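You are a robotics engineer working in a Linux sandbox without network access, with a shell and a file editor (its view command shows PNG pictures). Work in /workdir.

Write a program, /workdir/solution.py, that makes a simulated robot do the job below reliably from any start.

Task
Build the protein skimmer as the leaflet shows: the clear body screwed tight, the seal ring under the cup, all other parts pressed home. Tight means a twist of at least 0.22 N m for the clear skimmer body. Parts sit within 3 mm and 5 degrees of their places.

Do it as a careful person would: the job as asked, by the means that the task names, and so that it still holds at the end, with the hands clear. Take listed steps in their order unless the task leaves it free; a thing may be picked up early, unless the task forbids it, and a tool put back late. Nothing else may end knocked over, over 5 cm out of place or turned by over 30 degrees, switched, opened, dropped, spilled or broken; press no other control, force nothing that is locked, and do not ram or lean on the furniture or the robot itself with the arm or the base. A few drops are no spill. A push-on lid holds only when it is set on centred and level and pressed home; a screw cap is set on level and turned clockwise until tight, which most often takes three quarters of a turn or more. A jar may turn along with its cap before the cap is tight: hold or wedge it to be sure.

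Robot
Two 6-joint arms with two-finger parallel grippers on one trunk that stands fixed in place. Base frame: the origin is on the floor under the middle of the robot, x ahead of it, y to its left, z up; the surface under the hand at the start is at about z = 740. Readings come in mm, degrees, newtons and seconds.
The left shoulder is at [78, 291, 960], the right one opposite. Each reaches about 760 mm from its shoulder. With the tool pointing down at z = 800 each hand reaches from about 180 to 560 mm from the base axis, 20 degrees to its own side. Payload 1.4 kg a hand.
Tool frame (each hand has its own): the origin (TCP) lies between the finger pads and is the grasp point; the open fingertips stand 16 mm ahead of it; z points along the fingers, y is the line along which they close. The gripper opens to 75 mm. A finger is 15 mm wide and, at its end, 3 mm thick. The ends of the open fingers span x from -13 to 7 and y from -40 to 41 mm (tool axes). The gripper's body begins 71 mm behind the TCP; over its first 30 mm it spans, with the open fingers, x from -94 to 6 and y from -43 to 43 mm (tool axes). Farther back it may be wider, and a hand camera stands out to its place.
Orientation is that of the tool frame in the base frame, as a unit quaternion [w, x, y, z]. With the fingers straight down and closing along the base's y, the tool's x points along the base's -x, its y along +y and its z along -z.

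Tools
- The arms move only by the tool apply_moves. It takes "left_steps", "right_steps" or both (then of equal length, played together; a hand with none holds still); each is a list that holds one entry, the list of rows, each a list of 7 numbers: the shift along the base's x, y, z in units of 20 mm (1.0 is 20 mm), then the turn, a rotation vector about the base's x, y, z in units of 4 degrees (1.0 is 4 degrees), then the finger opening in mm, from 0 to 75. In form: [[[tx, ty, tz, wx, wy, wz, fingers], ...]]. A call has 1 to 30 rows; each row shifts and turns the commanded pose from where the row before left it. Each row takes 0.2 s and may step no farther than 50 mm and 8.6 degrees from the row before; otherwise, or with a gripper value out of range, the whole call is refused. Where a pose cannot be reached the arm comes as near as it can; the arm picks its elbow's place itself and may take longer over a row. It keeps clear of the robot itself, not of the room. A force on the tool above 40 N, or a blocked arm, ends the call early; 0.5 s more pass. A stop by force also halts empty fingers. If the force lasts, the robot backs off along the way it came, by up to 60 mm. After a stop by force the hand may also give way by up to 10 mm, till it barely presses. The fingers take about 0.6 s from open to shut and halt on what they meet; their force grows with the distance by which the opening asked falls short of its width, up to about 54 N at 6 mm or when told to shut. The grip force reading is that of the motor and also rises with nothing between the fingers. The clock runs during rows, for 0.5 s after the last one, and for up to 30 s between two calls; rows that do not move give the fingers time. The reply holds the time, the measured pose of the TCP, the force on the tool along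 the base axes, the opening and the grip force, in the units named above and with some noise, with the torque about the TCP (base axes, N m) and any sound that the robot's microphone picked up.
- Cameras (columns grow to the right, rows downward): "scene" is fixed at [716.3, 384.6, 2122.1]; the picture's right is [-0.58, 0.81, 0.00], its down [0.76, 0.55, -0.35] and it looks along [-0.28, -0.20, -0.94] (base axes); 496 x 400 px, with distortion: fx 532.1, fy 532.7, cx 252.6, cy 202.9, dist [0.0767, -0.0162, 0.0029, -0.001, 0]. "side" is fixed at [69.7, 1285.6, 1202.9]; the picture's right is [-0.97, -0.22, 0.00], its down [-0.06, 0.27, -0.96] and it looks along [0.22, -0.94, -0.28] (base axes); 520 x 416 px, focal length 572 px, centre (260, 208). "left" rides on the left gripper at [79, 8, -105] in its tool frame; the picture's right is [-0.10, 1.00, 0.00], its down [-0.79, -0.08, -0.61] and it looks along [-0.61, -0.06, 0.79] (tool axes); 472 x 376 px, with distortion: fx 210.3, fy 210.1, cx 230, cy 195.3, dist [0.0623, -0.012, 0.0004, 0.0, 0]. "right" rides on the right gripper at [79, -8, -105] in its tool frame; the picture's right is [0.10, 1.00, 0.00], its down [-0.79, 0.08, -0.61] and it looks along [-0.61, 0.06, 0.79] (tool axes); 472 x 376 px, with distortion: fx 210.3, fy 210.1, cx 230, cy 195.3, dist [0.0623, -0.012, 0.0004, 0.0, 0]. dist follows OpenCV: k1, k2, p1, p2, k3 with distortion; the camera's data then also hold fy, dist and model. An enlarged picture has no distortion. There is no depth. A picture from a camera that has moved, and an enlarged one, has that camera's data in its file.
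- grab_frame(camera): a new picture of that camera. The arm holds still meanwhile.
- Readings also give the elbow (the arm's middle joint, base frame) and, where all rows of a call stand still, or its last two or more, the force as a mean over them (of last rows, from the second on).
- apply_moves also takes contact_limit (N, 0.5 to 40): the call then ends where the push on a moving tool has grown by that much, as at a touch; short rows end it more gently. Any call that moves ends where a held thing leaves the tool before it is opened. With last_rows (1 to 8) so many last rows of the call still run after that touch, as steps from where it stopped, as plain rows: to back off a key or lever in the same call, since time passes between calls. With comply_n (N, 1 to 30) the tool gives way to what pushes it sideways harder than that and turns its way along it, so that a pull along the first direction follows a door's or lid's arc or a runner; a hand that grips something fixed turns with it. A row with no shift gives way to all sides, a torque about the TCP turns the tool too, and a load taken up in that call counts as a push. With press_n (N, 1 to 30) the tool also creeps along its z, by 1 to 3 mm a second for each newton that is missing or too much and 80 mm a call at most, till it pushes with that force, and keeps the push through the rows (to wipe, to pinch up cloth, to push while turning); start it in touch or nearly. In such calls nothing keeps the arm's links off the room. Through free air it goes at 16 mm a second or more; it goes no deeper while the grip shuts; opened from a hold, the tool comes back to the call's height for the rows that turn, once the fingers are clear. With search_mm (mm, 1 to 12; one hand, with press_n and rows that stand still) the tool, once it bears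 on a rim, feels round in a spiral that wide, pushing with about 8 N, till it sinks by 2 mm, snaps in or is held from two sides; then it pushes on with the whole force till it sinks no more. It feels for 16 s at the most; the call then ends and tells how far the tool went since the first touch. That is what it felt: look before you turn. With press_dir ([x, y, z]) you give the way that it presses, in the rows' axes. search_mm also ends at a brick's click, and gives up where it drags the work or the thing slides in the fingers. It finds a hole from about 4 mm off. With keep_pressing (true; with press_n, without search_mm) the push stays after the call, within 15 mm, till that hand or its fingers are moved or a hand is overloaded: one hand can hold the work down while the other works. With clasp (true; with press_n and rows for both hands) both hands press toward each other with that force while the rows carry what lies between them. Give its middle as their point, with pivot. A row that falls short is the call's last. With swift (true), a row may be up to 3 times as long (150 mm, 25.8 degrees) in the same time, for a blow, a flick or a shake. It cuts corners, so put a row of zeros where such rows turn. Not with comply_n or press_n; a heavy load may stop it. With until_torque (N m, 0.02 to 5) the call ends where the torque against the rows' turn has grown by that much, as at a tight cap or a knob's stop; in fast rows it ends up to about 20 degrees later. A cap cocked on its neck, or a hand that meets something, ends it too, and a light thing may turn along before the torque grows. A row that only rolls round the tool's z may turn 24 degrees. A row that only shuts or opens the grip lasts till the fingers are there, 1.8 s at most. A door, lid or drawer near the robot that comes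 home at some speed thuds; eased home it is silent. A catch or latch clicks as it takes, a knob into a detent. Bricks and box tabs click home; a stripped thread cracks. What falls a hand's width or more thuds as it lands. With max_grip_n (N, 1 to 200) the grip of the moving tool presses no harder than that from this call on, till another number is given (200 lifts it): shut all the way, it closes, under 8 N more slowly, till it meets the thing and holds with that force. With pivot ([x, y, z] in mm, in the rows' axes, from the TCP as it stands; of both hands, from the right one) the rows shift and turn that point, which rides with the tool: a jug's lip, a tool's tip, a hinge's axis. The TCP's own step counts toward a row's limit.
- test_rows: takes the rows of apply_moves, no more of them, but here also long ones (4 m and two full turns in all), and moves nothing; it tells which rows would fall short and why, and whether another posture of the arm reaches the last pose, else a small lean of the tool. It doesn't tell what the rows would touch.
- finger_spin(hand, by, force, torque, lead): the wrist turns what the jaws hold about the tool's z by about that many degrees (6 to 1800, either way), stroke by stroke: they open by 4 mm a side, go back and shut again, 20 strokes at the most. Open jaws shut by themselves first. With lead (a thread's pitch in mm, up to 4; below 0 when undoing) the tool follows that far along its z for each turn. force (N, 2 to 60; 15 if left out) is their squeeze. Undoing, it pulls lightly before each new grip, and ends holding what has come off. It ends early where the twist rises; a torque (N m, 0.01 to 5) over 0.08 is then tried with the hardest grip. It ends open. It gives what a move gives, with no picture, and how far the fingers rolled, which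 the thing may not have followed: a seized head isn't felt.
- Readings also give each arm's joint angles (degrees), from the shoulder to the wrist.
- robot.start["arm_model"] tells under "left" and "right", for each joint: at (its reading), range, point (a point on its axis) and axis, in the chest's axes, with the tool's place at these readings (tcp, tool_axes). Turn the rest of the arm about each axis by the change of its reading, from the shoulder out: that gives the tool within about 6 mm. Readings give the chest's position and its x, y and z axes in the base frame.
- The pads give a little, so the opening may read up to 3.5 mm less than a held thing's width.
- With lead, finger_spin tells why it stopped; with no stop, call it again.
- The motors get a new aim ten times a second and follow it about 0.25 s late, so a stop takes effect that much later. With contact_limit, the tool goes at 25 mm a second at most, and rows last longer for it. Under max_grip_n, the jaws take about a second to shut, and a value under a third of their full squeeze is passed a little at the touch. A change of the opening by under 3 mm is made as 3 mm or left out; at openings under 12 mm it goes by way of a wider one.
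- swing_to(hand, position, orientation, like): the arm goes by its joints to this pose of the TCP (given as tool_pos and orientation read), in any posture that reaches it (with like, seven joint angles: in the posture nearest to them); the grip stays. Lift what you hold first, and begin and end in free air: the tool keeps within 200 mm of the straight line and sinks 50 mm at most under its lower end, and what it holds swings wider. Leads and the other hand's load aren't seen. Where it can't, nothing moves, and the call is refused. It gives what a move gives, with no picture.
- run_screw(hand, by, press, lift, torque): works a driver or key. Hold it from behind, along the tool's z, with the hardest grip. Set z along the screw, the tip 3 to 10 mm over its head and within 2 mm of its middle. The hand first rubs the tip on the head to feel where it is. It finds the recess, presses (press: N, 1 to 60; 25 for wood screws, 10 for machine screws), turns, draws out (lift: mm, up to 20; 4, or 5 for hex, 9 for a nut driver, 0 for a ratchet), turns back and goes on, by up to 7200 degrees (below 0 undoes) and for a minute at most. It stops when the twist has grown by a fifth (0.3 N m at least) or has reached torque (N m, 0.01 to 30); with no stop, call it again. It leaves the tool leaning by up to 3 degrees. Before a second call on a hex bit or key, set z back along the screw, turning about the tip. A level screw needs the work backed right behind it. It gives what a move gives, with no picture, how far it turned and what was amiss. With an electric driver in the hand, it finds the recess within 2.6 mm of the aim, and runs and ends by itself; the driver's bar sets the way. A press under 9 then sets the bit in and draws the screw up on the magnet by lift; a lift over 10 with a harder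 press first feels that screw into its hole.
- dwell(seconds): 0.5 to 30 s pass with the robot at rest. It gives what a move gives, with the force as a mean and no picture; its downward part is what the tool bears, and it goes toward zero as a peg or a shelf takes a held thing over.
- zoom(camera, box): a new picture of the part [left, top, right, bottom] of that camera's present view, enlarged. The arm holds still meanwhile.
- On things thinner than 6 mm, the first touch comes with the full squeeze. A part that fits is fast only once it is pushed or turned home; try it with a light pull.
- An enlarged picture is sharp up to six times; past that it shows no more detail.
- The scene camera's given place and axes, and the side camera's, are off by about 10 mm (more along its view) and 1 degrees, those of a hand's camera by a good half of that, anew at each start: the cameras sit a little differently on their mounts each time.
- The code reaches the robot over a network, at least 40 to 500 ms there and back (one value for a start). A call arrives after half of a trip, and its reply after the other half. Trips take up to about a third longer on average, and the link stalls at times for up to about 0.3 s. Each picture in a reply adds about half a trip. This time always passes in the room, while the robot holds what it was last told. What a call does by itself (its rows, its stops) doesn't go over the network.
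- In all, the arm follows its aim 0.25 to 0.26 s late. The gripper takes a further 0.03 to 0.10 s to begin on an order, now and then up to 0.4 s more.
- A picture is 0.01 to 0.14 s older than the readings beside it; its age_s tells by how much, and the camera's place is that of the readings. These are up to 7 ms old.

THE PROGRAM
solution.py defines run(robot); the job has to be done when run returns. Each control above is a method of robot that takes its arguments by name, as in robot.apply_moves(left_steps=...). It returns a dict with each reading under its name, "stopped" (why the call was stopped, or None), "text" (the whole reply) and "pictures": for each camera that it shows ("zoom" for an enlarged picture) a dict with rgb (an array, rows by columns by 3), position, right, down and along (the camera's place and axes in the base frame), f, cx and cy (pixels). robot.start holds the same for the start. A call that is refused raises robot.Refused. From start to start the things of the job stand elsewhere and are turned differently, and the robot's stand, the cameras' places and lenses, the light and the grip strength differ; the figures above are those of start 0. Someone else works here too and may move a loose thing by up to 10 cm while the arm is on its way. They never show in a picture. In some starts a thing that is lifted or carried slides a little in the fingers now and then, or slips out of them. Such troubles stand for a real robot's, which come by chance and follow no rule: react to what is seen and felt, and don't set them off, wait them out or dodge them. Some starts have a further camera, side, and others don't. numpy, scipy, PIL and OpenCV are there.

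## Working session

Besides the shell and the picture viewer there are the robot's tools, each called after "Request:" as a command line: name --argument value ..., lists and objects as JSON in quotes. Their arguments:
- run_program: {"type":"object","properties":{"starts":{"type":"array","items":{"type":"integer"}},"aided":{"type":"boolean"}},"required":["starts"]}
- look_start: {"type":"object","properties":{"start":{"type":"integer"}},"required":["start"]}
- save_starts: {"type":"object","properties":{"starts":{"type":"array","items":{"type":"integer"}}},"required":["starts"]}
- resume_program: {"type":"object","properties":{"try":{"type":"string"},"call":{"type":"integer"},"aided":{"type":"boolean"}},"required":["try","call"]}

Start 0 reads:
time_s: 0.0
left_tool_pos: [291.8, 163.8, 1005.0]
left_orientation: [0.004, 0.002, 1.0, 0.002]
left_ft_force: [-1.0, -0.2, 0.8]
left_ft_torque: [0.0, 0.0, 0.02]
left_width: 75.1
left_grasp_force: 0.1
left_joint angles: [26.5, 7.8, 0.0, 90.6, 81.4, 90.4, 26.3]
left_elbow: [110.0, 275.0, 1221.9]
right_tool_pos: [268.4, -51.3, 969.7]
right_orientation: [0.002, -0.002, 1.0, -0.001]
right_ft_force: [-0.6, -0.4, -0.6]
right_ft_torque: [0.02, 0.0, -0.01]
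right_width: 75.1
right_grasp_force: 0.0
right_joint angles: [44.7, 18.0, 0.0, 86.0, 75.9, 90.2, 44.5]
right_elbow: [132.0, -227.9, 1210.9]
chest position: [0.0, 0.1, 959.9]
chest axes: [[1.0, -0.0002, 0.0], [0.0002, 1.0, 0.0], [0.0, 0.0, 1.0]]
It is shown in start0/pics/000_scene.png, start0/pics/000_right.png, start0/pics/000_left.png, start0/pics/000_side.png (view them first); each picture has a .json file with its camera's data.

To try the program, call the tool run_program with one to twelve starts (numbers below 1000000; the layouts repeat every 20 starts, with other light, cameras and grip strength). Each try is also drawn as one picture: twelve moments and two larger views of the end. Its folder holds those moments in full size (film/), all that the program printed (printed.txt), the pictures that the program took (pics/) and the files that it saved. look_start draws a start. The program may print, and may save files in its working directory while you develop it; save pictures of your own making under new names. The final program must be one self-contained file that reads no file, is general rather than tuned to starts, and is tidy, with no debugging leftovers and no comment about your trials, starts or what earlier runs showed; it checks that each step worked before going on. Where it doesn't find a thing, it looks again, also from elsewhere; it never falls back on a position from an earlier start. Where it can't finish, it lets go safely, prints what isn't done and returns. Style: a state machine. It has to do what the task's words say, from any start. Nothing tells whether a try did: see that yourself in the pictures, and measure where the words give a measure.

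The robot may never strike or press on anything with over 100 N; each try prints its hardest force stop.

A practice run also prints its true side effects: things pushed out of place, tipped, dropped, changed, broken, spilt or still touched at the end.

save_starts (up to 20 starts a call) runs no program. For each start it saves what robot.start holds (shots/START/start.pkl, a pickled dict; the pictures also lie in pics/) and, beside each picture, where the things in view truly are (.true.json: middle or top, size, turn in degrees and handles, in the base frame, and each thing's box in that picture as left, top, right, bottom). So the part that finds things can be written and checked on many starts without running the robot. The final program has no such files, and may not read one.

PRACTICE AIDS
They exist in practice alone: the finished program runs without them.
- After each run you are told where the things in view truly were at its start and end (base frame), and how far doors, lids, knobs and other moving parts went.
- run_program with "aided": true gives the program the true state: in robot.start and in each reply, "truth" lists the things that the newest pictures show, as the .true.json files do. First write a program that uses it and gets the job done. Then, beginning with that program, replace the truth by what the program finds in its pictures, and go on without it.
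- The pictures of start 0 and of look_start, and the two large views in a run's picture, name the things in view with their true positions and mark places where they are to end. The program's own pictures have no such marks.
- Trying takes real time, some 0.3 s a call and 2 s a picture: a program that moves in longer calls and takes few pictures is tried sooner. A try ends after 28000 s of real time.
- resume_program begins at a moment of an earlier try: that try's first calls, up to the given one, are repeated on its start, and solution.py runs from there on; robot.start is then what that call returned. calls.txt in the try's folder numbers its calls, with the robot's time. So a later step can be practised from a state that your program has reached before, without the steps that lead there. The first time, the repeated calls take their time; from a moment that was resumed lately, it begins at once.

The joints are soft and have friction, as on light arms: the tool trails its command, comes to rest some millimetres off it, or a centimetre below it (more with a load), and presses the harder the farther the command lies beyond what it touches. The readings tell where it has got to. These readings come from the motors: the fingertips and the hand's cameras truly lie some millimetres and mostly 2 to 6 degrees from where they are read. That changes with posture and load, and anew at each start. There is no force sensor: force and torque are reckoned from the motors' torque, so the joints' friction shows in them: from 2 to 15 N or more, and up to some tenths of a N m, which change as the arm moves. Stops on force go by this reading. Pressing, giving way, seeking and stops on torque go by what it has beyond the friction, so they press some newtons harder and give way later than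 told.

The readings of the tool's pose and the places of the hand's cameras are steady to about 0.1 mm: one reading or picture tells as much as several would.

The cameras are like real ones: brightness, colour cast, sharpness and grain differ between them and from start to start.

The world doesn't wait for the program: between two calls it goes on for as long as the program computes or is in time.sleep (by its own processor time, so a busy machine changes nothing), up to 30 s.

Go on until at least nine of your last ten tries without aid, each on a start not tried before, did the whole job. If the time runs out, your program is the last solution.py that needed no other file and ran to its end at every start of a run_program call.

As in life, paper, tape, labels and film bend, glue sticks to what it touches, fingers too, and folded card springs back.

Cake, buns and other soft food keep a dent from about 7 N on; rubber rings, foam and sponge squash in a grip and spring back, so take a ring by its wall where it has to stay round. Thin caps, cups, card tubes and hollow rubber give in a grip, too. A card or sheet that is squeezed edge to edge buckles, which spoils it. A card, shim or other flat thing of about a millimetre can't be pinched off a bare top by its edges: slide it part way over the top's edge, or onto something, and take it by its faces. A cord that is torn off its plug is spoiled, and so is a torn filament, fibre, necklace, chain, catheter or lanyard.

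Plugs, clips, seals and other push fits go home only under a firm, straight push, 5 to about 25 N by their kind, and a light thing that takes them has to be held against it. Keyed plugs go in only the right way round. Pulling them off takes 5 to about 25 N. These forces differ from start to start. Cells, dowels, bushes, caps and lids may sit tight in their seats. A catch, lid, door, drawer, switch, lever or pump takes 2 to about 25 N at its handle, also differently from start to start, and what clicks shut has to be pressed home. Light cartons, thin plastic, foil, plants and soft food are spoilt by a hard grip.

```bash
cd /workdir; ls -laR . | head -50; cat start0/pics/*.json; nproc; free -g; python3 -c "import cv2, scipy, numpy; print(cv2.__version__, scipy.__version__, numpy.__version__)"; python3 --version; pip list 2>/dev/null
```

```text
.:
total 16
drwxr-xr-x  4 agent agent 4096 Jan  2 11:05 .
drwxr-xr-x 22 root  root  4096 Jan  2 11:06 ..
drwxr-xr-x  2 agent agent 4096 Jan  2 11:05 pics
drwxr-xr-x  3 agent agent 4096 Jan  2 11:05 start0

./pics:
total 8
drwxr-xr-x 2 agent agent 4096 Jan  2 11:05 .
drwxr-xr-x 4 agent agent 4096 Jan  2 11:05 ..

./start0:
total 12
drwxr-xr-x 3 agent agent 4096 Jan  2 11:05 .
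drwxr-xr-x 4 agent agent 4096 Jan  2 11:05 ..
drwxr-xr-x 2 agent agent 4096 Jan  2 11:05 pics

./start0/pics:
total 1104
drwxr-xr-x 2 agent agent   4096 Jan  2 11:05 .
drwxr-xr-x 3 agent agent   4096 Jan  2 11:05 ..
-rw-r--r-- 1 agent agent    270 Jan  1  1970 000_left.json
-rw-r--r-- 1 agent agent 260863 Jan  1  1970 000_left.png
-rw-r--r-- 1 agent agent    269 Jan  1  1970 000_right.json
-rw-r--r-- 1 agent agent 218463 Jan  1  1970 000_right.png
-rw-r--r-- 1 agent agent    273 Jan  1  1970 000_scene.json
-rw-r--r-- 1 agent agent 313884 Jan  1  1970 000_scene.png
-rw-r--r-- 1 agent agent    195 Jan  1  1970 000_side.json
-rw-r--r-- 1 agent agent 305709 Jan  1  1970 000_side.png
{"position": [211.8, 171.2, 1109.6], "right": [0.1026, 0.9947, 0.0053], "down": [0.7821, -0.084, 0.6175], "along": [0.6147, -0.0592, -0.7866], "f": 210.3, "cx": 230.0, "cy": 195.3, "fy": 210.1, "dist": [0.0623, -0.012, 0.0004, 0.0, 0], "model": "radial", "age_s": 0.049}{"position": [188.5, -58.9, 1074.2], "right": [-0.0995, 0.995, -0.0015], "down": [0.7838, 0.0794, 0.6159], "along": [0.613, 0.0601, -0.7878], "f": 210.3, "cx": 230.0, "cy": 195.3, "fy": 210.1, "dist": [0.0623, -0.012, 0.0004, 0.0, 0], "model": "radial", "age_s": 0.044}{"position": [716.3, 384.6, 2122.1], "right": [-0.583, 0.8125, 0.0], "down": [0.7616, 0.5464, -0.3485], "along": [-0.2831, -0.2031, -0.9373], "f": 532.1, "cx": 252.6, "cy": 202.9, "fy": 532.7, "dist": [0.0767, -0.0162, 0.0029, -0.001, 0], "model": "radial", "age_s": 0.099}{"position": [69.7, 1285.6, 1202.9], "right": [-0.9745, -0.2242, 0.0], "down": [-0.062, 0.2694, -0.961], "along": [0.2154, -0.9366, -0.2764], "f": 571.5, "cx": 260.0, "cy": 208.0, "age_s": 0.123}2
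               total        used        free      shared  buff/cache   available
Mem:               3           0           3           0           0           3
Swap:              0           0           0
4.12.0 1.16.1 2.3.5
Python 3.13.15
```

View /workdir/start0/pics/000_scene.png

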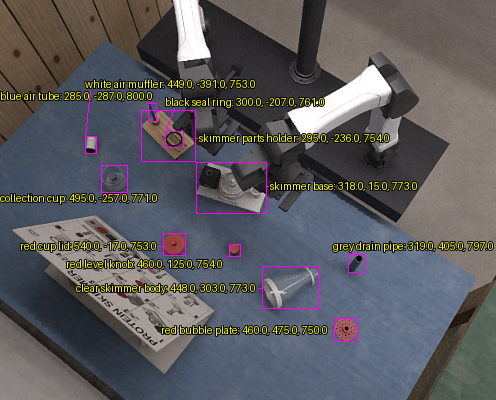

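View /workdir/start0/pics/000_right.png

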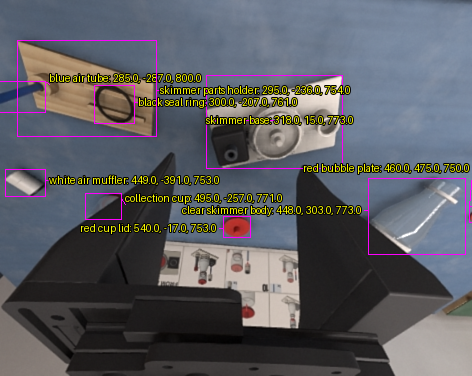

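View /workdir/start0/pics/000_left.png

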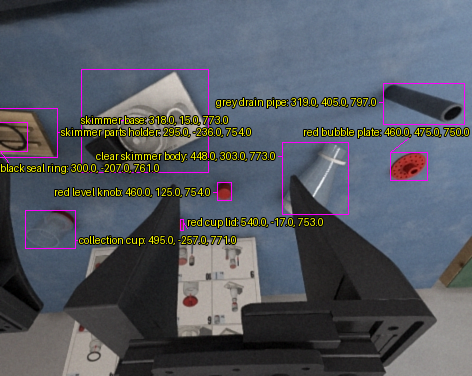

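View /workdir/start0/pics/000_side.png

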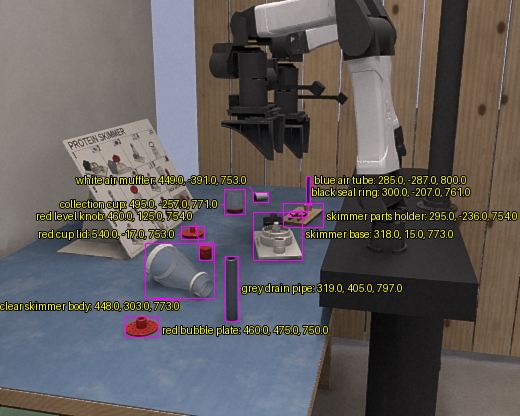

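Request:
save_starts --starts '[0,1,2,3,4,5,6,7,8,9,10,11,12,13,14,15,16,17,18,19]'

```text
shots/0: start.pkl, pics/000_scene.true.json, pics/000_right.true.json, pics/000_left.true.json, pics/000_side.true.json
shots/1: start.pkl, pics/000_scene.true.json, pics/000_right.true.json, pics/000_left.true.json, pics/000_side.true.json
shots/2: start.pkl, pics/000_scene.true.json, pics/000_right.true.json, pics/000_left.true.json, pics/000_side.true.json
shots/3: start.pkl, pics/000_scene.true.json, pics/000_right.true.json, pics/000_left.true.json, pics/000_side.true.json
shots/4: start.pkl, pics/000_scene.true.json, pics/000_right.true.json, pics/000_left.true.json, pics/000_side.true.json
shots/5: start.pkl, pics/000_scene.true.json, pics/000_right.true.json, pics/000_left.true.json, pics/000_side.true.json
shots/6: start.pkl, pics/000_scene.true.json, pics/000_right.true.json, pics/000_left.true.json, pics/000_side.true.json
shots/7: start.pkl, pics/000_scene.true.json, pics/000_right.true.json, pics/000_left.true.json, pics/000_side.true.json
shots/8: start.pkl, pics/000_scene.true.json, pics/000_right.true.json, pics/000_left.true.json, pics/000_side.true.json
shots/9: start.pkl, pics/000_scene.true.json, pics/000_right.true.json, pics/000_left.true.json, pics/000_side.true.json
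shots/10: start.pkl, pics/000_scene.true.json, pics/000_right.true.json, pics/000_left.true.json, pics/000_side.true.json
shots/11: start.pkl, pics/000_scene.true.json, pics/000_right.true.json, pics/000_left.true.json, pics/000_side.true.json
shots/12: start.pkl, pics/000_scene.true.json, pics/000_right.true.json, pics/000_left.true.json, pics/000_side.true.json
shots/13: start.pkl, pics/000_scene.true.json, pics/000_right.true.json, pics/000_left.true.json, pics/000_side.true.json
shots/14: start.pkl, pics/000_scene.true.json, pics/000_right.true.json, pics/000_left.true.json, pics/000_side.true.json
shots/15: start.pkl, pics/000_scene.true.json, pics/000_right.true.json, pics/000_left.true.json, pics/000_side.true.json
shots/16: start.pkl, pics/000_scene.true.json, pics/000_right.true.json, pics/000_left.true.json, pics/000_side.true.json
shots/17: start.pkl, pics/000_scene.true.json, pics/000_right.true.json, pics/000_left.true.json, pics/000_side.true.json
shots/18: start.pkl, pics/000_scene.true.json, pics/000_right.true.json, pics/000_left.true.json, pics/000_side.true.json
shots/19: start.pkl, pics/000_scene.true.json, pics/000_right.true.json, pics/000_left.true.json, pics/000_side.true.json
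```

```bash
cd /workdir; ls -R shots/0; cat shots/0/pics/000_scene.true.json; python3 -c "
import pickle, pprint
d=pickle.load(open('shots/0/start.pkl','rb'))
for k,v in d.items():
    if k=='pictures':
        for c,p in v.items():
            print(c,{a:(b if a!='rgb' else b.shape) for a,b in p.items()})
    else:
        print(k, v)
"; which gcc cc g++ clang; python3 -c "import matplotlib"; python3 -c "import mujoco"; python3 -c "import numba"; python3 -c "import torch";python3 -c "import sklearn"; ls /usr/local/lib/python3*/site-packages
```

```text
shots/0:
pics
start.pkl

shots/0/pics:
000_left.json
000_left.png
000_left.true.json
000_right.json
000_right.png
000_right.true.json
000_scene.json
000_scene.png
000_scene.true.json
000_side.json
000_side.png
000_side.true.json
{"time_s": 0.0, "things": [{"name": "skimmer base", "centre": [318.0, 15.0, 773.0], "size": [184.0, 100.0, 66.0], "yaw": 107.0, "tilt": 0, "foot_top_z": [740.0, 806.0], "box": [196, 162, 266, 213]}, {"name": "black seal ring", "centre": [300.0, -207.0, 761.0], "size": [48.0, 48.0, 4.0], "yaw": -100.0, "tilt": 0, "foot_top_z": [759.0, 763.0], "box": [165, 131, 183, 147]}, {"name": "red bubble plate", "centre": [460.0, 475.0, 750.0], "size": [56.0, 56.0, 20.0], "yaw": 32.0, "tilt": 0, "foot_top_z": [740.0, 760.0], "box": [334, 318, 357, 341]}, {"name": "clear skimmer body", "centre": [448.0, 303.0, 773.0], "size": [78.0, 78.0, 135.0], "yaw": 153.0, "tilt": 100, "foot_top_z": [723.0, 823.0], "box": [262, 266, 319, 308]}, {"name": "collection cup", "centre": [495.0, -257.0, 771.0], "size": [59.0, 59.0, 62.0], "yaw": 131.0, "tilt": 0, "foot_top_z": [740.0, 802.0], "box": [101, 165, 127, 192]}, {"name": "red cup lid", "centre": [540.0, -17.0, 753.0], "size": [59.0, 59.0, 26.0], "yaw": 115.0, "tilt": 0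, "foot_top_z": [740.0, 766.0], "box": [163, 233, 185, 255]}, {"name": "grey drain pipe", "centre": [319.0, 405.0, 797.0], "size": [20.0, 20.0, 115.0], "yaw": -96.0, "tilt": 0, "foot_top_z": [740.0, 855.0], "box": [348, 254, 364, 272]}, {"name": "red level knob", "centre": [460.0, 125.0, 754.0], "size": [28.0, 28.0, 27.0], "yaw": -117.0, "tilt": 0, "foot_top_z": [740.0, 767.0], "box": [229, 244, 240, 256]}, {"name": "blue air tube", "centre": [285.0, -287.0, 800.0], "size": [8.0, 8.0, 100.0], "yaw": -100.0, "tilt": 0, "foot_top_z": [750.0, 850.0], "box": [148, 103, 156, 121]}, {"name": "white air muffler", "centre": [449.0, -391.0, 753.0], "size": [26.0, 26.0, 42.0], "yaw": 36.0, "tilt": 90, "foot_top_z": [740.0, 766.0], "box": [85, 136, 96, 153]}, {"name": "skimmer parts holder", "centre": [295.0, -236.0, 754.0], "size": [150.0, 76.0, 28.0], "yaw": -100.0, "tilt": 0, "foot_top_z": [740.0, 768.0], "box": [141, 110, 195, 161]}]}stopped None
text time_s: 0.0
left_tool_pos: [291.8, 163.8, 1005.0]
left_orientation: [0.004, 0.002, 1.0, 0.002]
left_ft_force: [-1.0, -0.2, 0.8]
left_ft_torque: [0.0, 0.0, 0.02]
left_width: 75.1
left_grasp_force: 0.1
left_joint angles: [26.5, 7.8, 0.0, 90.6, 81.4, 90.4, 26.3]
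left_elbow: [110.0, 275.0, 1221.9]
right_tool_pos: [268.4, -51.3, 969.7]
right_orientation: [0.002, -0.002, 1.0, -0.001]
right_ft_force: [-0.6, -0.4, -0.6]
right_ft_torque: [0.02, 0.0, -0.01]
right_width: 75.1
right_grasp_force: 0.0
right_joint angles: [44.7, 18.0, 0.0, 86.0, 75.9, 90.2, 44.5]
right_elbow: [132.0, -227.9, 1210.9]
chest position: [0.0, 0.1, 959.9]
chest axes: [[1.0, -0.0002, 0.0], [0.0002, 1.0, 0.0], [0.0, 0.0, 1.0]]
time_s 0.0
left_tool_pos [291.8, 163.8, 1005.0]
left_orientation [0.004, 0.002, 1.0, 0.002]
left_ft_force [-1.0, -0.2, 0.8]
left_ft_torque [0.0, 0.0, 0.02]
left_width 75.1
left_grasp_force 0.1
left_joint angles [26.5, 7.8, 0.0, 90.6, 81.4, 90.4, 26.3]
left_elbow [110.0, 275.0, 1221.9]
right_tool_pos [268.4, -51.3, 969.7]
right_orientation [0.002, -0.002, 1.0, -0.001]
right_ft_force [-0.6, -0.4, -0.6]
right_ft_torque [0.02, 0.0, -0.01]
right_width 75.1
right_grasp_force 0.0
right_joint angles [44.7, 18.0, 0.0, 86.0, 75.9, 90.2, 44.5]
right_elbow [132.0, -227.9, 1210.9]
chest position [0.0, 0.1, 959.9]
chest axes [[1.0, -0.0002, 0.0], [0.0002, 1.0, 0.0], [0.0, 0.0, 1.0]]
scene {'position': array([ 716.3,  384.6, 2122.1]), 'right': array([-0.583 ,  0.8125,  0.    ]), 'down': array([ 0.7616,  0.5464, -0.3485]), 'along': array([-0.2831, -0.2031, -0.9373]), 'f': 532.1, 'cx': 252.6, 'cy': 202.9, 'fy': 532.7, 'dist': array([ 0.0767, -0.0162,  0.0029, -0.001 ,  0.    ]), 'model': 'radial', 'age_s': 0.099, 'rgb': (400, 496, 3)}
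right {'position': array([ 188.5,  -58.9, 1074.2]), 'right': array([-0.0995,  0.995 , -0.0015]), 'down': array([0.7838, 0.0794, 0.6159]), 'along': array([ 0.613 ,  0.0601, -0.7878]), 'f': 210.3, 'cx': 230.0, 'cy': 195.3, 'fy': 210.1, 'dist': array([ 0.0623, -0.012 ,  0.0004,  0.    ,  0.    ]), 'model': 'radial', 'age_s': 0.044, 'rgb': (376, 472, 3)}
left {'position': array([ 211.8,  171.2, 1109.6]), 'right': array([0.1026, 0.9947, 0.0053]), 'down': array([ 0.7821, -0.084 ,  0.6175]), 'along': array([ 0.6147, -0.0592, -0.7866]), 'f': 210.3, 'cx': 230.0, 'cy': 195.3, 'fy': 210.1, 'dist': array([ 0.0623, -0.012 ,  0.0004,  0.    ,  0.    ]), 'model': 'radial', 'age_s': 0.049, 'rgb': (376, 472, 3)}
side {'position': array([  69.7, 1285.6, 1202.9]), 'right': array([-0.9745, -0.2242,  0.    ]), 'down': array([-0.062 ,  0.2694, -0.961 ]), 'along': array([ 0.2154, -0.9366, -0.2764]), 'f': 571.5, 'cx': 260.0, 'cy': 208.0, 'age_s': 0.123, 'rgb': (416, 520, 3)}
arm_model {'left': {'at': [26.48, 7.76, 0.0, 90.57, 81.45, 90.38, 26.27], 'range': [[-148.0, 173.0], [-88.0, 118.0], [0.0, 0.0], [2.0, 175.0], [-88.0, 88.0], [2.0, 178.0], [-118.0, 118.0]], 'point': [[60.0, 300.0, -40.9], [77.9, 291.1, 0.0], [77.9, 291.1, 0.0], [109.8, 275.2, 261.6], [334.5, 163.2, 285.5], [370.2, 145.5, 211.6], [335.0, 163.2, 176.2]], 'axis': [[0.0, 0.0, -1.0], [0.4459, 0.8951, 0.0], [0.0, 0.0, 0.0], [0.4459, 0.8951, 0.0], [0.4459, 0.8951, 0.0], [0.8951, -0.4459, 0.0039], [-0.0065, -0.0042, 1.0]], 'slides': [False, False, False, False, False, False, False], 'tcp': [291.9, 164.0, 44.9], 'tool_axes': [[-1.0, 0.0036, -0.0065], [0.0036, 1.0, 0.0042], [0.0065, 0.0042, -1.0]]}, 'right': {'at': [44.71, 18.04, 0.0, 85.97, 75.88, 90.22, 44.5], 'range': [[-148.0, 173.0], [-88.0, 118.0], [0.0, 0.0], [2.0, 175.0], [-88.0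, 88.0], [2.0, 178.0], [-118.0, 118.0]], 'point': [[60.0, -300.0, -40.9], [74.2, -285.9, 0.0], [74.2, -285.9, 0.0], [132.3, -228.4, 251.0], [311.6, -51.0, 249.9], [339.8, -23.1, 176.0], [311.8, -50.9, 140.6]], 'axis': [[0.0, 0.0, 1.0], [-0.7035, 0.7107, 0.0], [0.0, 0.0, 0.0], [-0.7035, 0.7107, 0.0], [-0.7035, 0.7107, 0.0], [-0.7107, -0.7035, -0.002], [0.0042, -0.0014, -1.0]], 'slides': [False, False, False, False, False, False, False], 'tcp': [268.4, -51.3, 9.5], 'tool_axes': [[-1.0, -0.0036, -0.0042], [-0.0036, 1.0, -0.0014], [0.0042, -0.0014, -1.0]]}}which: no gcc in (/usr/local/sbin:/usr/local/bin:/usr/sbin:/usr/bin:/sbin:/bin)
which: no cc in (/usr/local/sbin:/usr/local/bin:/usr/sbin:/usr/bin:/sbin:/bin)
which: no g++ in (/usr/local/sbin:/usr/local/bin:/usr/sbin:/usr/bin:/sbin:/bin)
which: no clang in (/usr/local/sbin:/usr/local/bin:/usr/sbin:/usr/bin:/sbin:/bin)
Traceback (most recent call last):
  File "<string>", line 1, in <module>
    import matplotlib
ModuleNotFoundError: No module named 'matplotlib'
Traceback (most recent call last):
  File "<string>", line 1, in <module>
    import numba
ModuleNotFoundError: No module named 'numba'
Traceback (most recent call last):
  File "<string>", line 1, in <module>
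    import torch
ModuleNotFoundError: No module named 'torch'
Traceback (most recent call last):
  File "<string>", line 1, in <module>
    import sklearn
ModuleNotFoundError: No module named 'sklearn'
```

```bash
cd /workdir; mkdir -p tmp; cat > tmp/sheet.py <<'E'
import pickle, numpy as np, cv2, json
ims=[]
for s in range(20):
    d=pickle.load(open(f'shots/{s}/start.pkl','rb'))
    im=d['pictures']['scene']['rgb']
    print(s, list(d['pictures']), im.shape, d['pictures']['left']['rgb'].shape, d['pictures']['scene']['position'], d['pictures']['scene']['f'], d['pictures']['left']['f'], d['left_tool_pos'], d['right_tool_pos'], d['chest position'])
    im=cv2.resize(im,(496,400)); cv2.putText(im,str(s),(5,25),0,1,(255,255,0),2)
    ims.append(im)
for k in range(2):
    rows=[np.hstack(ims[k*12+r*4:k*12+r*4+4]) for r in range(3 if k==0 else 2)]
    cv2.imwrite(f'tmp/sheet{k}.png',np.vstack(rows)[:,:,::-1])
names={}
for s in range(20):
    allt={}
    for c in ['scene','left','right','side']:
        try: t=json.load(open(f'shots/{s}/pics/000_{c}.true.json'))
        except: continue
        for th in t['things']: allt[th['name']]=th
    for n,th in allt.items(): names.setdefault(n,[]).append((s,th))
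for n,l in names.items():
    print(n)
    for s,th in l: print('  ',s,th['centre'],th['size'],th['yaw'],th['tilt'],th['foot_top_z'])
E
python3 tmp/sheet.py
```

```text
0 ['scene', 'right', 'left', 'side'] (400, 496, 3) (376, 472, 3) [ 716.3  384.6 2122.1] 532.1 210.3 [291.8, 163.8, 1005.0] [268.4, -51.3, 969.7] [0.0, 0.1, 959.9]
1 ['scene', 'right', 'left', 'side'] (400, 496, 3) (376, 472, 3) [ 202.2 -218.3 1867.3] 299.3 210.3 [286.1, 427.6, 966.1] [293.0, -158.8, 1016.9] [0.0, 0.1, 959.9]
2 ['scene', 'right', 'left', 'side'] (400, 496, 3) (376, 472, 3) [   4.1  419.3 2060.5] 504.5 210.3 [303.0, 140.9, 969.5] [308.3, -300.1, 969.4] [0.0, 0.1, 959.9]
3 ['scene', 'right', 'left', 'side'] (400, 496, 3) (376, 472, 3) [ 112.3 -115.6 1869.9] 405.4 210.3 [345.1, 189.0, 969.8] [264.6, -462.8, 990.9] [0.0, -0.2, 960.1]
4 ['scene', 'right', 'left', 'side'] (400, 496, 3) (376, 472, 3) [  63.9  -28.5 1848.1] 361.3 210.3 [294.1, 410.7, 968.6] [217.9, -504.4, 1017.3] [-0.0, -0.1, 960.1]
5 ['scene', 'right', 'left', 'side'] (400, 496, 3) (376, 472, 3) [ 701.4  105.3 2103.7] 532.1 210.3 [249.0, 109.5, 1020.0] [309.0, -123.0, 969.8] [0.1, -0.0, 960.1]
6 ['scene', 'right', 'left', 'side'] (400, 496, 3) (376, 472, 3) [ 147.6  -71.  1829.9] 360.1 210.3 [329.3, 212.5, 968.0] [285.1, -429.3, 966.5] [-0.1, 0.1, 960.0]
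7 ['scene', 'right', 'left', 'side'] (400, 496, 3) (376, 472, 3) [  19.3 -426.9 2150.1] 423.3 210.3 [270.5, 41.7, 970.8] [292.1, -264.1, 969.4] [-0.1, 0.1, 959.9]
8 ['scene', 'right', 'left', 'side'] (400, 496, 3) (376, 472, 3) [ 431.   -38.  1939.6] 383.1 210.3 [298.6, 406.9, 967.6] [276.0, -187.8, 1020.2] [-0.1, -0.1, 959.8]
9 ['scene', 'right', 'left', 'side'] (400, 496, 3) (376, 472, 3) [ 533.7  -65.6 1840.9] 375.2 210.3 [304.8, 135.0, 1004.7] [305.1, -131.3, 1006.4] [-0.1, 0.0, 959.8]
10 ['scene', 'right', 'left', 'side'] (400, 496, 3) (376, 472, 3) [ 812.2 -226.7 2184.1] 532.1 210.3 [300.0, 394.0, 966.5] [321.2, -228.0, 969.5] [0.0, -0.1, 959.9]
11 ['scene', 'right', 'left', 'side'] (400, 496, 3) (376, 472, 3) [ 320.5 -184.  1818.6] 347.8 210.3 [280.5, 179.2, 997.6] [296.5, -408.5, 966.3] [-0.0, 0.0, 959.9]
12 ['scene', 'right', 'left', 'side'] (400, 496, 3) (376, 472, 3) [ 153.9 -149.  1830. ] 378.1 210.3 [295.4, 153.7, 969.6] [273.1, -447.8, 995.5] [0.1, -0.0, 959.9]
13 ['scene', 'right', 'left', 'side'] (400, 496, 3) (376, 472, 3) [ 128.1  -84.2 1849.5] 379.9 210.3 [261.0, 468.1, 967.7] [263.7, -458.1, 1006.7] [0.0, -0.0, 959.9]
14 ['scene', 'right', 'left', 'side'] (400, 496, 3) (376, 472, 3) [ 106.9   70.7 2176.1] 532.1 210.3 [269.5, 50.4, 970.1] [227.0, -502.3, 968.3] [0.1, -0.1, 960.0]
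15 ['scene', 'right', 'left', 'side'] (400, 496, 3) (376, 472, 3) [ 226.1 -201.7 1873.2] 409.8 210.3 [279.9, 437.2, 994.2] [323.9, -223.8, 969.6] [0.1, -0.1, 959.9]
16 ['scene', 'right', 'left', 'side'] (400, 496, 3) (376, 472, 3) [ 652.9 -191.  2269. ] 532.1 210.3 [309.7, 121.2, 970.0] [304.2, -133.7, 969.6] [-0.0, -0.0, 960.0]
17 ['scene', 'right', 'left', 'side'] (400, 496, 3) (376, 472, 3) [ 774.3   54.4 1817.9] 374.3 210.3 [296.5, 151.9, 969.8] [303.1, -132.7, 969.0] [-0.0, 0.1, 960.0]
18 ['scene', 'right', 'left', 'side'] (400, 496, 3) (376, 472, 3) [  -9.6 -279.7 2073.5] 532.1 210.3 [283.1, 431.3, 968.1] [299.4, -146.0, 969.3] [0.0, 0.1, 960.1]
19 ['scene', 'right', 'left', 'side'] (400, 496, 3) (376, 472, 3) [ 255.9  351.2 1872.2] 375.9 210.3 [295.8, 154.7, 1008.1] [288.9, -426.1, 995.7] [0.0, -0.0, 960.0]
skimmer base
   0 [318.0, 15.0, 773.0] [184.0, 100.0, 66.0] 107.0 0 [740.0, 806.0]
   1 [383.0, -9.0, 773.0] [184.0, 100.0, 66.0] -7.0 0 [740.0, 806.0]
   2 [290.0, 31.0, 773.0] [184.0, 100.0, 66.0] -152.0 0 [740.0, 806.0]
   3 [469.0, 130.0, 773.0] [184.0, 100.0, 66.0] 9.0 0 [740.0, 806.0]
   4 [433.0, -98.0, 773.0] [184.0, 100.0, 66.0] 140.0 0 [740.0, 806.0]
   5 [441.0, 159.0, 773.0] [184.0, 100.0, 66.0] -76.0 0 [740.0, 806.0]
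   6 [345.0, 33.0, 773.0] [184.0, 100.0, 66.0] 20.0 0 [740.0, 806.0]
   7 [538.0, -93.0, 773.0] [184.0, 100.0, 66.0] 78.0 0 [740.0, 806.0]
   8 [444.0, 5.0, 773.0] [184.0, 100.0, 66.0] -67.0 0 [740.0, 806.0]
   9 [349.0, -31.0, 773.0] [184.0, 100.0, 66.0] -24.0 0 [740.0, 806.0]
   10 [409.0, -75.0, 773.0] [184.0, 100.0, 66.0] -127.0 0 [740.0, 806.0]
   11 [455.0, 78.0, 773.0] [184.0, 100.0, 66.0] -30.0 0 [740.0, 806.0]
   12 [568.0, 85.0, 773.0] [184.0, 100.0, 66.0] 119.0 0 [740.0, 806.0]
   13 [509.0, 38.0, 773.0] [184.0, 100.0, 66.0] -2.0 0 [740.0, 806.0]
   14 [379.0, -73.0, 773.0] [184.0, 100.0, 66.0] 118.0 0 [740.0, 806.0]
   15 [399.0, -93.0, 773.0] [184.0, 100.0, 66.0] -10.0 0 [740.0, 806.0]
   16 [288.0, 113.0, 773.0] [184.0, 100.0, 66.0] -130.0 0 [740.0, 806.0]
   17 [418.0, 65.0, 773.0] [184.0, 100.0, 66.0] 103.0 0 [740.0, 806.0]
   18 [508.0, 0.0, 773.0] [184.0, 100.0, 66.0] 106.0 0 [740.0, 806.0]
   19 [525.0, 129.0, 773.0] [184.0, 100.0, 66.0] 158.0 0 [740.0, 806.0]
black seal ring
   0 [300.0, -207.0, 761.0] [48.0, 48.0, 4.0] -100.0 0 [759.0, 763.0]
   1 [417.0, -209.0, 761.0] [48.0, 48.0, 4.0] -72.0 0 [759.0, 763.0]
   2 [514.0, -179.0, 761.0] [48.0, 48.0, 4.0] -87.0 0 [759.0, 763.0]
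   3 [522.0, -171.0, 761.0] [48.0, 48.0, 4.0] -92.0 0 [759.0, 763.0]
   4 [568.0, -265.0, 761.0] [48.0, 48.0, 4.0] -86.0 0 [759.0, 763.0]
   5 [436.0, -134.0, 761.0] [48.0, 48.0, 4.0] -90.0 0 [759.0, 763.0]
   6 [536.0, -41.0, 761.0] [48.0, 48.0, 4.0] -106.0 0 [759.0, 763.0]
   7 [468.0, -274.0, 761.0] [48.0, 48.0, 4.0] -97.0 0 [759.0, 763.0]
   8 [358.0, -266.0, 761.0] [48.0, 48.0, 4.0] -56.0 0 [759.0, 763.0]
   9 [346.0, -223.0, 761.0] [48.0, 48.0, 4.0] -67.0 0 [759.0, 763.0]
   10 [324.0, -251.0, 761.0] [48.0, 48.0, 4.0] -88.0 0 [759.0, 763.0]
   11 [485.0, -93.0, 761.0] [48.0, 48.0, 4.0] -83.0 0 [759.0, 763.0]
   12 [404.0, -51.0, 761.0] [48.0, 48.0, 4.0] -92.0 0 [759.0, 763.0]
   13 [428.0, -263.0, 761.0] [48.0, 48.0, 4.0] -117.0 0 [759.0, 763.0]
   14 [490.0, -277.0, 761.0] [48.0, 48.0, 4.0] -95.0 0 [759.0, 763.0]
   15 [612.0, -228.0, 761.0] [48.0, 48.0, 4.0] -93.0 0 [759.0, 763.0]
   16 [286.0, -313.0, 761.0] [48.0, 48.0, 4.0] -63.0 0 [759.0, 763.0]
   17 [576.0, -203.0, 761.0] [48.0, 48.0, 4.0] -119.0 0 [759.0, 763.0]
   18 [564.0, -210.0, 761.0] [48.0, 48.0, 4.0] -111.0 0 [759.0, 763.0]
   19 [629.0, -82.0, 761.0] [48.0, 48.0, 4.0] -115.0 0 [759.0, 763.0]
red bubble plate
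   0 [460.0, 475.0, 750.0] [56.0, 56.0, 20.0] 32.0 0 [740.0, 760.0]
   1 [576.0, 88.0, 750.0] [56.0, 56.0, 20.0] -79.0 0 [740.0, 760.0]
   2 [342.0, 233.0, 750.0] [56.0, 56.0, 20.0] -143.0 0 [740.0, 760.0]
   3 [341.0, -28.0, 750.0] [56.0, 56.0, 20.0] 76.0 0 [740.0, 760.0]
   4 [357.0, 70.0, 750.0] [56.0, 56.0, 20.0] 113.0 0 [740.0, 760.0]
   5 [252.0, -52.0, 750.0] [56.0, 56.0, 20.0] 145.0 0 [740.0, 760.0]
   6 [493.0, 236.0, 750.0] [56.0, 56.0, 20.0] -112.0 0 [740.0, 760.0]
   7 [358.0, 89.0, 750.0] [56.0, 56.0, 20.0] -72.0 0 [740.0, 760.0]
   8 [267.0, -131.0, 750.0] [56.0, 56.0, 20.0] -11.0 0 [740.0, 760.0]
   9 [403.0, 416.0, 750.0] [56.0, 56.0, 20.0] 123.0 0 [740.0, 760.0]
   10 [217.0, -47.0, 750.0] [56.0, 56.0, 20.0] 4.0 0 [740.0, 760.0]
   11 [435.0, 440.0, 750.0] [56.0, 56.0, 20.0] -144.0 0 [740.0, 760.0]
   12 [355.0, 128.0, 750.0] [56.0, 56.0, 20.0] -14.0 0 [740.0, 760.0]
   13 [616.0, 345.0, 750.0] [56.0, 56.0, 20.0] 143.0 0 [740.0, 760.0]
   14 [442.0, 105.0, 750.0] [56.0, 56.0, 20.0] 33.0 0 [740.0, 760.0]
   15 [401.0, 124.0, 750.0] [56.0, 56.0, 20.0] -67.0 0 [740.0, 760.0]
   16 [256.0, 325.0, 750.0] [56.0, 56.0, 20.0] 78.0 0 [740.0, 760.0]
   17 [467.0, 236.0, 750.0] [56.0, 56.0, 20.0] 84.0 0 [740.0, 760.0]
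   18 [360.0, 47.0, 750.0] [56.0, 56.0, 20.0] 64.0 0 [740.0, 760.0]
   19 [381.0, 397.0, 750.0] [56.0, 56.0, 20.0] 115.0 0 [740.0, 760.0]
clear skimmer body
   0 [448.0, 303.0, 773.0] [78.0, 78.0, 135.0] 153.0 100 [723.0, 823.0]
   1 [412.0, 182.0, 773.0] [78.0, 78.0, 135.0] -146.0 100 [719.0, 826.0]
   2 [508.0, 69.0, 773.0] [78.0, 78.0, 135.0] -10.0 100 [723.0, 823.0]
   3 [649.0, 331.0, 773.0] [78.0, 78.0, 135.0] 117.0 100 [723.0, 823.0]
   4 [495.0, 140.0, 773.0] [78.0, 78.0, 135.0] -146.0 100 [723.0, 823.0]
   5 [272.0, 323.0, 773.0] [78.0, 78.0, 135.0] 64.0 100 [719.0, 826.0]
   6 [328.0, 257.0, 773.0] [78.0, 78.0, 135.0] -17.0 100 [723.0, 823.0]
   7 [508.0, 171.0, 773.0] [78.0, 78.0, 135.0] -61.0 100 [723.0, 823.0]
   8 [606.0, 386.0, 773.0] [78.0, 78.0, 135.0] -140.0 100 [723.0, 823.0]
   9 [530.0, 255.0, 773.0] [78.0, 78.0, 135.0] 51.0 100 [723.0, 823.0]
   10 [262.0, 459.0, 773.0] [78.0, 78.0, 135.0] 108.0 100 [723.0, 823.0]
   11 [413.0, 273.0, 773.0] [78.0, 78.0, 135.0] -147.0 100 [720.0, 825.0]
   12 [541.0, 351.0, 773.0] [78.0, 78.0, 135.0] 72.0 100 [723.0, 823.0]
   13 [436.0, 186.0, 773.0] [78.0, 78.0, 135.0] -79.0 100 [722.0, 823.0]
   14 [590.0, 346.0, 773.0] [78.0, 78.0, 135.0] -113.0 100 [723.0, 823.0]
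   15 [547.0, 51.0, 773.0] [78.0, 78.0, 135.0] -154.0 100 [723.0, 823.0]
   16 [457.0, -71.0, 773.0] [78.0, 78.0, 135.0] -156.0 100 [723.0, 823.0]
   17 [301.0, 326.0, 773.0] [78.0, 78.0, 135.0] -163.0 100 [723.0, 823.0]
   18 [430.0, 285.0, 773.0] [78.0, 78.0, 135.0] 142.0 100 [718.0, 827.0]
   19 [669.0, 542.0, 773.0] [78.0, 78.0, 135.0] 58.0 100 [723.0, 823.0]
collection cup
   0 [495.0, -257.0, 771.0] [59.0, 59.0, 62.0] 131.0 0 [740.0, 802.0]
   1 [380.0, -505.0, 771.0] [59.0, 59.0, 62.0] 154.0 0 [740.0, 802.0]
   2 [313.0, -276.0, 771.0] [59.0, 59.0, 62.0] -97.0 0 [740.0, 802.0]
   3 [463.0, -349.0, 771.0] [59.0, 59.0, 62.0] 64.0 0 [740.0, 802.0]
   4 [610.0, -559.0, 771.0] [59.0, 59.0, 62.0] 111.0 0 [740.0, 802.0]
   5 [320.0, -423.0, 771.0] [59.0, 59.0, 62.0] 156.0 0 [740.0, 802.0]
   6 [483.0, -254.0, 771.0] [59.0, 59.0, 62.0] 136.0 0 [740.0, 802.0]
   7 [350.0, -509.0, 771.0] [59.0, 59.0, 62.0] -16.0 0 [740.0, 802.0]
   8 [580.0, -488.0, 771.0] [59.0, 59.0, 62.0] 150.0 0 [740.0, 802.0]
   9 [393.0, -452.0, 771.0] [59.0, 59.0, 62.0] 1.0 0 [740.0, 802.0]
   10 [441.0, -506.0, 771.0] [59.0, 59.0, 62.0] -138.0 0 [740.0, 802.0]
   11 [364.0, -126.0, 771.0] [59.0, 59.0, 62.0] -42.0 0 [740.0, 802.0]
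   12 [523.0, -355.0, 771.0] [59.0, 59.0, 62.0] 70.0 0 [740.0, 802.0]
   13 [583.0, -396.0, 771.0] [59.0, 59.0, 62.0] -105.0 0 [740.0, 802.0]
   14 [357.0, -410.0, 771.0] [59.0, 59.0, 62.0] 176.0 0 [740.0, 802.0]
   15 [506.0, -299.0, 771.0] [59.0, 59.0, 62.0] -114.0 0 [740.0, 802.0]
   16 [340.0, -624.0, 771.0] [59.0, 59.0, 62.0] -34.0 0 [740.0, 802.0]
   17 [383.0, -429.0, 771.0] [59.0, 59.0, 62.0] -46.0 0 [740.0, 802.0]
   18 [476.0, -379.0, 771.0] [59.0, 59.0, 62.0] 21.0 0 [740.0, 802.0]
   19 [425.0, -319.0, 771.0] [59.0, 59.0, 62.0] -98.0 0 [740.0, 802.0]
red cup lid
   0 [540.0, -17.0, 753.0] [59.0, 59.0, 26.0] 115.0 0 [740.0, 766.0]
   1 [327.0, -407.0, 753.0] [59.0, 59.0, 26.0] 31.0 0 [740.0, 766.0]
   2 [225.0, -289.0, 753.0] [59.0, 59.0, 26.0] 105.0 0 [740.0, 766.0]
   3 [526.0, -67.0, 753.0] [59.0, 59.0, 26.0] 72.0 0 [740.0, 766.0]
   4 [616.0, -19.0, 753.0] [59.0, 59.0, 26.0] 91.0 0 [740.0, 766.0]
   5 [356.0, -4.0, 753.0] [59.0, 59.0, 26.0] -119.0 0 [740.0, 766.0]
   6 [275.0, -295.0, 753.0] [59.0, 59.0, 26.0] 154.0 0 [740.0, 766.0]
   7 [332.0, -18.0, 753.0] [59.0, 59.0, 26.0] 70.0 0 [740.0, 766.0]
   8 [305.0, 45.0, 753.0] [59.0, 59.0, 26.0] -116.0 0 [740.0, 766.0]
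   9 [523.0, -191.0, 753.0] [59.0, 59.0, 26.0] 82.0 0 [740.0, 766.0]
   10 [227.0, -377.0, 753.0] [59.0, 59.0, 26.0] -73.0 0 [740.0, 766.0]
   11 [660.0, -309.0, 753.0] [59.0, 59.0, 26.0] 70.0 0 [740.0, 766.0]
   12 [465.0, -215.0, 753.0] [59.0, 59.0, 26.0] 98.0 0 [740.0, 766.0]
   13 [492.0, -462.0, 753.0] [59.0, 59.0, 26.0] -177.0 0 [740.0, 766.0]
   14 [589.0, -237.0, 753.0] [59.0, 59.0, 26.0] -87.0 0 [740.0, 766.0]
   15 [372.0, -397.0, 753.0] [59.0, 59.0, 26.0] -113.0 0 [740.0, 766.0]
   16 [427.0, -221.0, 753.0] [59.0, 59.0, 26.0] -53.0 0 [740.0, 766.0]
   17 [280.0, -150.0, 753.0] [59.0, 59.0, 26.0] 148.0 0 [740.0, 766.0]
   18 [370.0, -65.0, 753.0] [59.0, 59.0, 26.0] -63.0 0 [740.0, 766.0]
   19 [361.0, 186.0, 753.0] [59.0, 59.0, 26.0] 16.0 0 [740.0, 766.0]
grey drain pipe
   0 [319.0, 405.0, 797.0] [20.0, 20.0, 115.0] -96.0 0 [740.0, 855.0]
   1 [575.0, 273.0, 797.0] [20.0, 20.0, 115.0] -126.0 0 [740.0, 855.0]
   2 [272.0, 351.0, 797.0] [20.0, 20.0, 115.0] -106.0 0 [740.0, 855.0]
   3 [364.0, 395.0, 797.0] [20.0, 20.0, 115.0] -121.0 0 [740.0, 855.0]
   4 [546.0, 332.0, 797.0] [20.0, 20.0, 115.0] -74.0 0 [740.0, 855.0]
   5 [391.0, 314.0, 797.0] [20.0, 20.0, 115.0] -62.0 0 [740.0, 855.0]
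   6 [498.0, 501.0, 797.0] [20.0, 20.0, 115.0] -115.0 0 [740.0, 855.0]
   7 [634.0, 226.0, 797.0] [20.0, 20.0, 115.0] -99.0 0 [740.0, 855.0]
   8 [521.0, 224.0, 797.0] [20.0, 20.0, 115.0] -57.0 0 [740.0, 855.0]
   9 [312.0, 308.0, 797.0] [20.0, 20.0, 115.0] -102.0 0 [740.0, 855.0]
   10 [307.0, 341.0, 797.0] [20.0, 20.0, 115.0] -52.0 0 [740.0, 855.0]
   11 [523.0, 380.0, 797.0] [20.0, 20.0, 115.0] -59.0 0 [740.0, 855.0]
   12 [628.0, 423.0, 797.0] [20.0, 20.0, 115.0] -68.0 0 [740.0, 855.0]
   13 [372.0, 357.0, 797.0] [20.0, 20.0, 115.0] -79.0 0 [740.0, 855.0]
   14 [405.0, 335.0, 797.0] [20.0, 20.0, 115.0] -87.0 0 [740.0, 855.0]
   15 [367.0, 348.0, 797.0] [20.0, 20.0, 115.0] -54.0 0 [740.0, 855.0]
   16 [431.0, 245.0, 797.0] [20.0, 20.0, 115.0] -104.0 0 [740.0, 855.0]
   17 [467.0, 390.0, 797.0] [20.0, 20.0, 115.0] -65.0 0 [740.0, 855.0]
   18 [522.0, 216.0, 797.0] [20.0, 20.0, 115.0] -91.0 0 [740.0, 855.0]
   19 [484.0, 346.0, 797.0] [20.0, 20.0, 115.0] -91.0 0 [740.0, 855.0]
red level knob
   0 [460.0, 125.0, 754.0] [28.0, 28.0, 27.0] -117.0 0 [740.0, 767.0]
   1 [567.0, -20.0, 754.0] [28.0, 28.0, 27.0] 66.0 0 [740.0, 767.0]
   2 [382.0, 373.0, 754.0] [28.0, 28.0, 27.0] -29.0 0 [740.0, 767.0]
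   3 [443.0, -45.0, 754.0] [28.0, 28.0, 27.0] 122.0 0 [740.0, 767.0]
   4 [377.0, 150.0, 754.0] [28.0, 28.0, 27.0] 29.0 0 [740.0, 767.0]
   5 [278.0, 24.0, 754.0] [28.0, 28.0, 27.0] 34.0 0 [740.0, 767.0]
   6 [285.0, 170.0, 754.0] [28.0, 28.0, 27.0] 5.0 0 [740.0, 767.0]
   7 [409.0, -109.0, 754.0] [28.0, 28.0, 27.0] -94.0 0 [740.0, 767.0]
   8 [454.0, 315.0, 754.0] [28.0, 28.0, 27.0] 175.0 0 [740.0, 767.0]
   9 [196.0, 15.0, 754.0] [28.0, 28.0, 27.0] -162.0 0 [740.0, 767.0]
   10 [403.0, 102.0, 754.0] [28.0, 28.0, 27.0] 49.0 0 [740.0, 767.0]
   11 [607.0, 42.0, 754.0] [28.0, 28.0, 27.0] 3.0 0 [740.0, 767.0]
   12 [399.0, 218.0, 754.0] [28.0, 28.0, 27.0] 53.0 0 [740.0, 767.0]
   13 [554.0, 147.0, 754.0] [28.0, 28.0, 27.0] -78.0 0 [740.0, 767.0]
   14 [543.0, -30.0, 754.0] [28.0, 28.0, 27.0] -100.0 0 [740.0, 767.0]
   15 [316.0, 68.0, 754.0] [28.0, 28.0, 27.0] 9.0 0 [740.0, 767.0]
   16 [474.0, 330.0, 754.0] [28.0, 28.0, 27.0] 133.0 0 [740.0, 767.0]
   17 [259.0, 91.0, 754.0] [28.0, 28.0, 27.0] 97.0 0 [740.0, 767.0]
   18 [642.0, 338.0, 754.0] [28.0, 28.0, 27.0] -123.0 0 [740.0, 767.0]
   19 [708.0, 290.0, 754.0] [28.0, 28.0, 27.0] -37.0 0 [740.0, 767.0]
blue air tube
   0 [285.0, -287.0, 800.0] [8.0, 8.0, 100.0] -100.0 0 [750.0, 850.0]
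   1 [443.0, -287.0, 800.0] [8.0, 8.0, 100.0] -72.0 0 [750.0, 850.0]
   2 [518.0, -261.0, 800.0] [8.0, 8.0, 100.0] -87.0 0 [750.0, 850.0]
   3 [520.0, -253.0, 800.0] [8.0, 8.0, 100.0] -92.0 0 [750.0, 850.0]
   4 [573.0, -347.0, 800.0] [8.0, 8.0, 100.0] -86.0 0 [750.0, 850.0]
   5 [436.0, -216.0, 800.0] [8.0, 8.0, 100.0] -90.0 0 [750.0, 850.0]
   6 [514.0, -119.0, 800.0] [8.0, 8.0, 100.0] -106.0 0 [750.0, 850.0]
   7 [458.0, -355.0, 800.0] [8.0, 8.0, 100.0] -97.0 0 [750.0, 850.0]
   8 [404.0, -333.0, 800.0] [8.0, 8.0, 100.0] -56.0 0 [750.0, 850.0]
   9 [378.0, -298.0, 800.0] [8.0, 8.0, 100.0] -67.0 0 [750.0, 850.0]
   10 [328.0, -333.0, 800.0] [8.0, 8.0, 100.0] -88.0 0 [750.0, 850.0]
   11 [495.0, -174.0, 800.0] [8.0, 8.0, 100.0] -83.0 0 [750.0, 850.0]
   12 [401.0, -133.0, 800.0] [8.0, 8.0, 100.0] -92.0 0 [750.0, 850.0]
   13 [391.0, -336.0, 800.0] [8.0, 8.0, 100.0] -117.0 0 [750.0, 850.0]
   14 [482.0, -359.0, 800.0] [8.0, 8.0, 100.0] -95.0 0 [750.0, 850.0]
   15 [609.0, -310.0, 800.0] [8.0, 8.0, 100.0] -93.0 0 [750.0, 850.0]
   16 [324.0, -386.0, 800.0] [8.0, 8.0, 100.0] -63.0 0 [750.0, 850.0]
   17 [537.0, -275.0, 800.0] [8.0, 8.0, 100.0] -119.0 0 [750.0, 850.0]
   18 [534.0, -286.0, 800.0] [8.0, 8.0, 100.0] -111.0 0 [750.0, 850.0]
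   19 [595.0, -156.0, 800.0] [8.0, 8.0, 100.0] -115.0 0 [750.0, 850.0]
white air muffler
   0 [449.0, -391.0, 753.0] [26.0, 26.0, 42.0] 36.0 90 [740.0, 766.0]
   1 [304.0, -115.0, 753.0] [26.0, 26.0, 42.0] 115.0 90 [740.0, 766.0]
   2 [198.0, -102.0, 753.0] [26.0, 26.0, 42.0] -32.0 90 [740.0, 766.0]
   3 [568.0, -374.0, 753.0] [26.0, 26.0, 42.0] 130.0 90 [740.0, 766.0]
   4 [374.0, -437.0, 753.0] [26.0, 26.0, 42.0] -169.0 90 [740.0, 766.0]
   5 [339.0, -155.0, 753.0] [26.0, 26.0, 42.0] -106.0 90 [740.0, 766.0]
   6 [280.0, -136.0, 753.0] [26.0, 26.0, 42.0] -93.0 90 [740.0, 766.0]
   7 [530.0, -429.0, 753.0] [26.0, 26.0, 42.0] -104.0 90 [740.0, 766.0]
   8 [572.0, -110.0, 753.0] [26.0, 26.0, 42.0] -112.0 90 [740.0, 766.0]
   9 [236.0, -390.0, 753.0] [26.0, 26.0, 42.0] -15.0 90 [740.0, 766.0]
   10 [330.0, -411.0, 753.0] [26.0, 26.0, 42.0] 18.0 90 [740.0, 766.0]
   11 [505.0, -320.0, 753.0] [26.0, 26.0, 42.0] -110.0 90 [740.0, 766.0]
   12 [628.0, -197.0, 753.0] [26.0, 26.0, 42.0] 80.0 90 [740.0, 766.0]
   13 [532.0, -203.0, 753.0] [26.0, 26.0, 42.0] -154.0 90 [740.0, 766.0]
   14 [440.0, -473.0, 753.0] [26.0, 26.0, 42.0] -160.0 90 [740.0, 766.0]
   15 [484.0, -538.0, 753.0] [26.0, 26.0, 42.0] 32.0 90 [740.0, 766.0]
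   16 [258.0, -69.0, 753.0] [26.0, 26.0, 42.0] -57.0 90 [740.0, 766.0]
   17 [374.0, -338.0, 753.0] [26.0, 26.0, 42.0] -29.0 90 [740.0, 766.0]
   18 [398.0, -224.0, 753.0] [26.0, 26.0, 42.0] -2.0 90 [740.0, 766.0]
   19 [379.0, -210.0, 753.0] [26.0, 26.0, 42.0] -42.0 90 [740.0, 766.0]
skimmer parts holder
   0 [295.0, -236.0, 754.0] [150.0, 76.0, 28.0] -100.0 0 [740.0, 768.0]
   1 [427.0, -237.0, 754.0] [150.0, 76.0, 28.0] -72.0 0 [740.0, 768.0]
   2 [516.0, -209.0, 754.0] [150.0, 76.0, 28.0] -87.0 0 [740.0, 768.0]
   3 [522.0, -201.0, 754.0] [150.0, 76.0, 28.0] -92.0 0 [740.0, 768.0]
   5 [436.0, -164.0, 754.0] [150.0, 76.0, 28.0] -90.0 0 [740.0, 768.0]
   6 [528.0, -69.0, 754.0] [150.0, 76.0, 28.0] -106.0 0 [740.0, 768.0]
   7 [465.0, -304.0, 754.0] [150.0, 76.0, 28.0] -97.0 0 [740.0, 768.0]
   8 [374.0, -290.0, 754.0] [150.0, 76.0, 28.0] -56.0 0 [740.0, 768.0]
   9 [358.0, -250.0, 754.0] [150.0, 76.0, 28.0] -67.0 0 [740.0, 768.0]
   10 [326.0, -281.0, 754.0] [150.0, 76.0, 28.0] -88.0 0 [740.0, 768.0]
   11 [489.0, -123.0, 754.0] [150.0, 76.0, 28.0] -83.0 0 [740.0, 768.0]
   12 [403.0, -81.0, 754.0] [150.0, 76.0, 28.0] -92.0 0 [740.0, 768.0]
   13 [414.0, -290.0, 754.0] [150.0, 76.0, 28.0] -117.0 0 [740.0, 768.0]
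   14 [487.0, -307.0, 754.0] [150.0, 76.0, 28.0] -95.0 0 [740.0, 768.0]
   15 [611.0, -258.0, 754.0] [150.0, 76.0, 28.0] -93.0 0 [740.0, 768.0]
   16 [300.0, -340.0, 754.0] [150.0, 76.0, 28.0] -63.0 0 [740.0, 768.0]
   17 [562.0, -229.0, 754.0] [150.0, 76.0, 28.0] -119.0 0 [740.0, 768.0]
   18 [553.0, -238.0, 754.0] [150.0, 76.0, 28.0] -111.0 0 [740.0, 768.0]
leaflet
   6 [721.0, 171.0, 873.0] [420.0, 193.0, 265.0] -94.0 0 [740.0, 1005.0]
   9 [693.0, -136.0, 873.0] [420.0, 193.0, 265.0] -95.0 0 [740.0, 1005.0]
   10 [691.0, -23.0, 873.0] [420.0, 193.0, 265.0] -105.0 0 [740.0, 1005.0]
   16 [696.0, -196.0, 873.0] [420.0, 193.0, 265.0] -97.0 0 [740.0, 1005.0]
```

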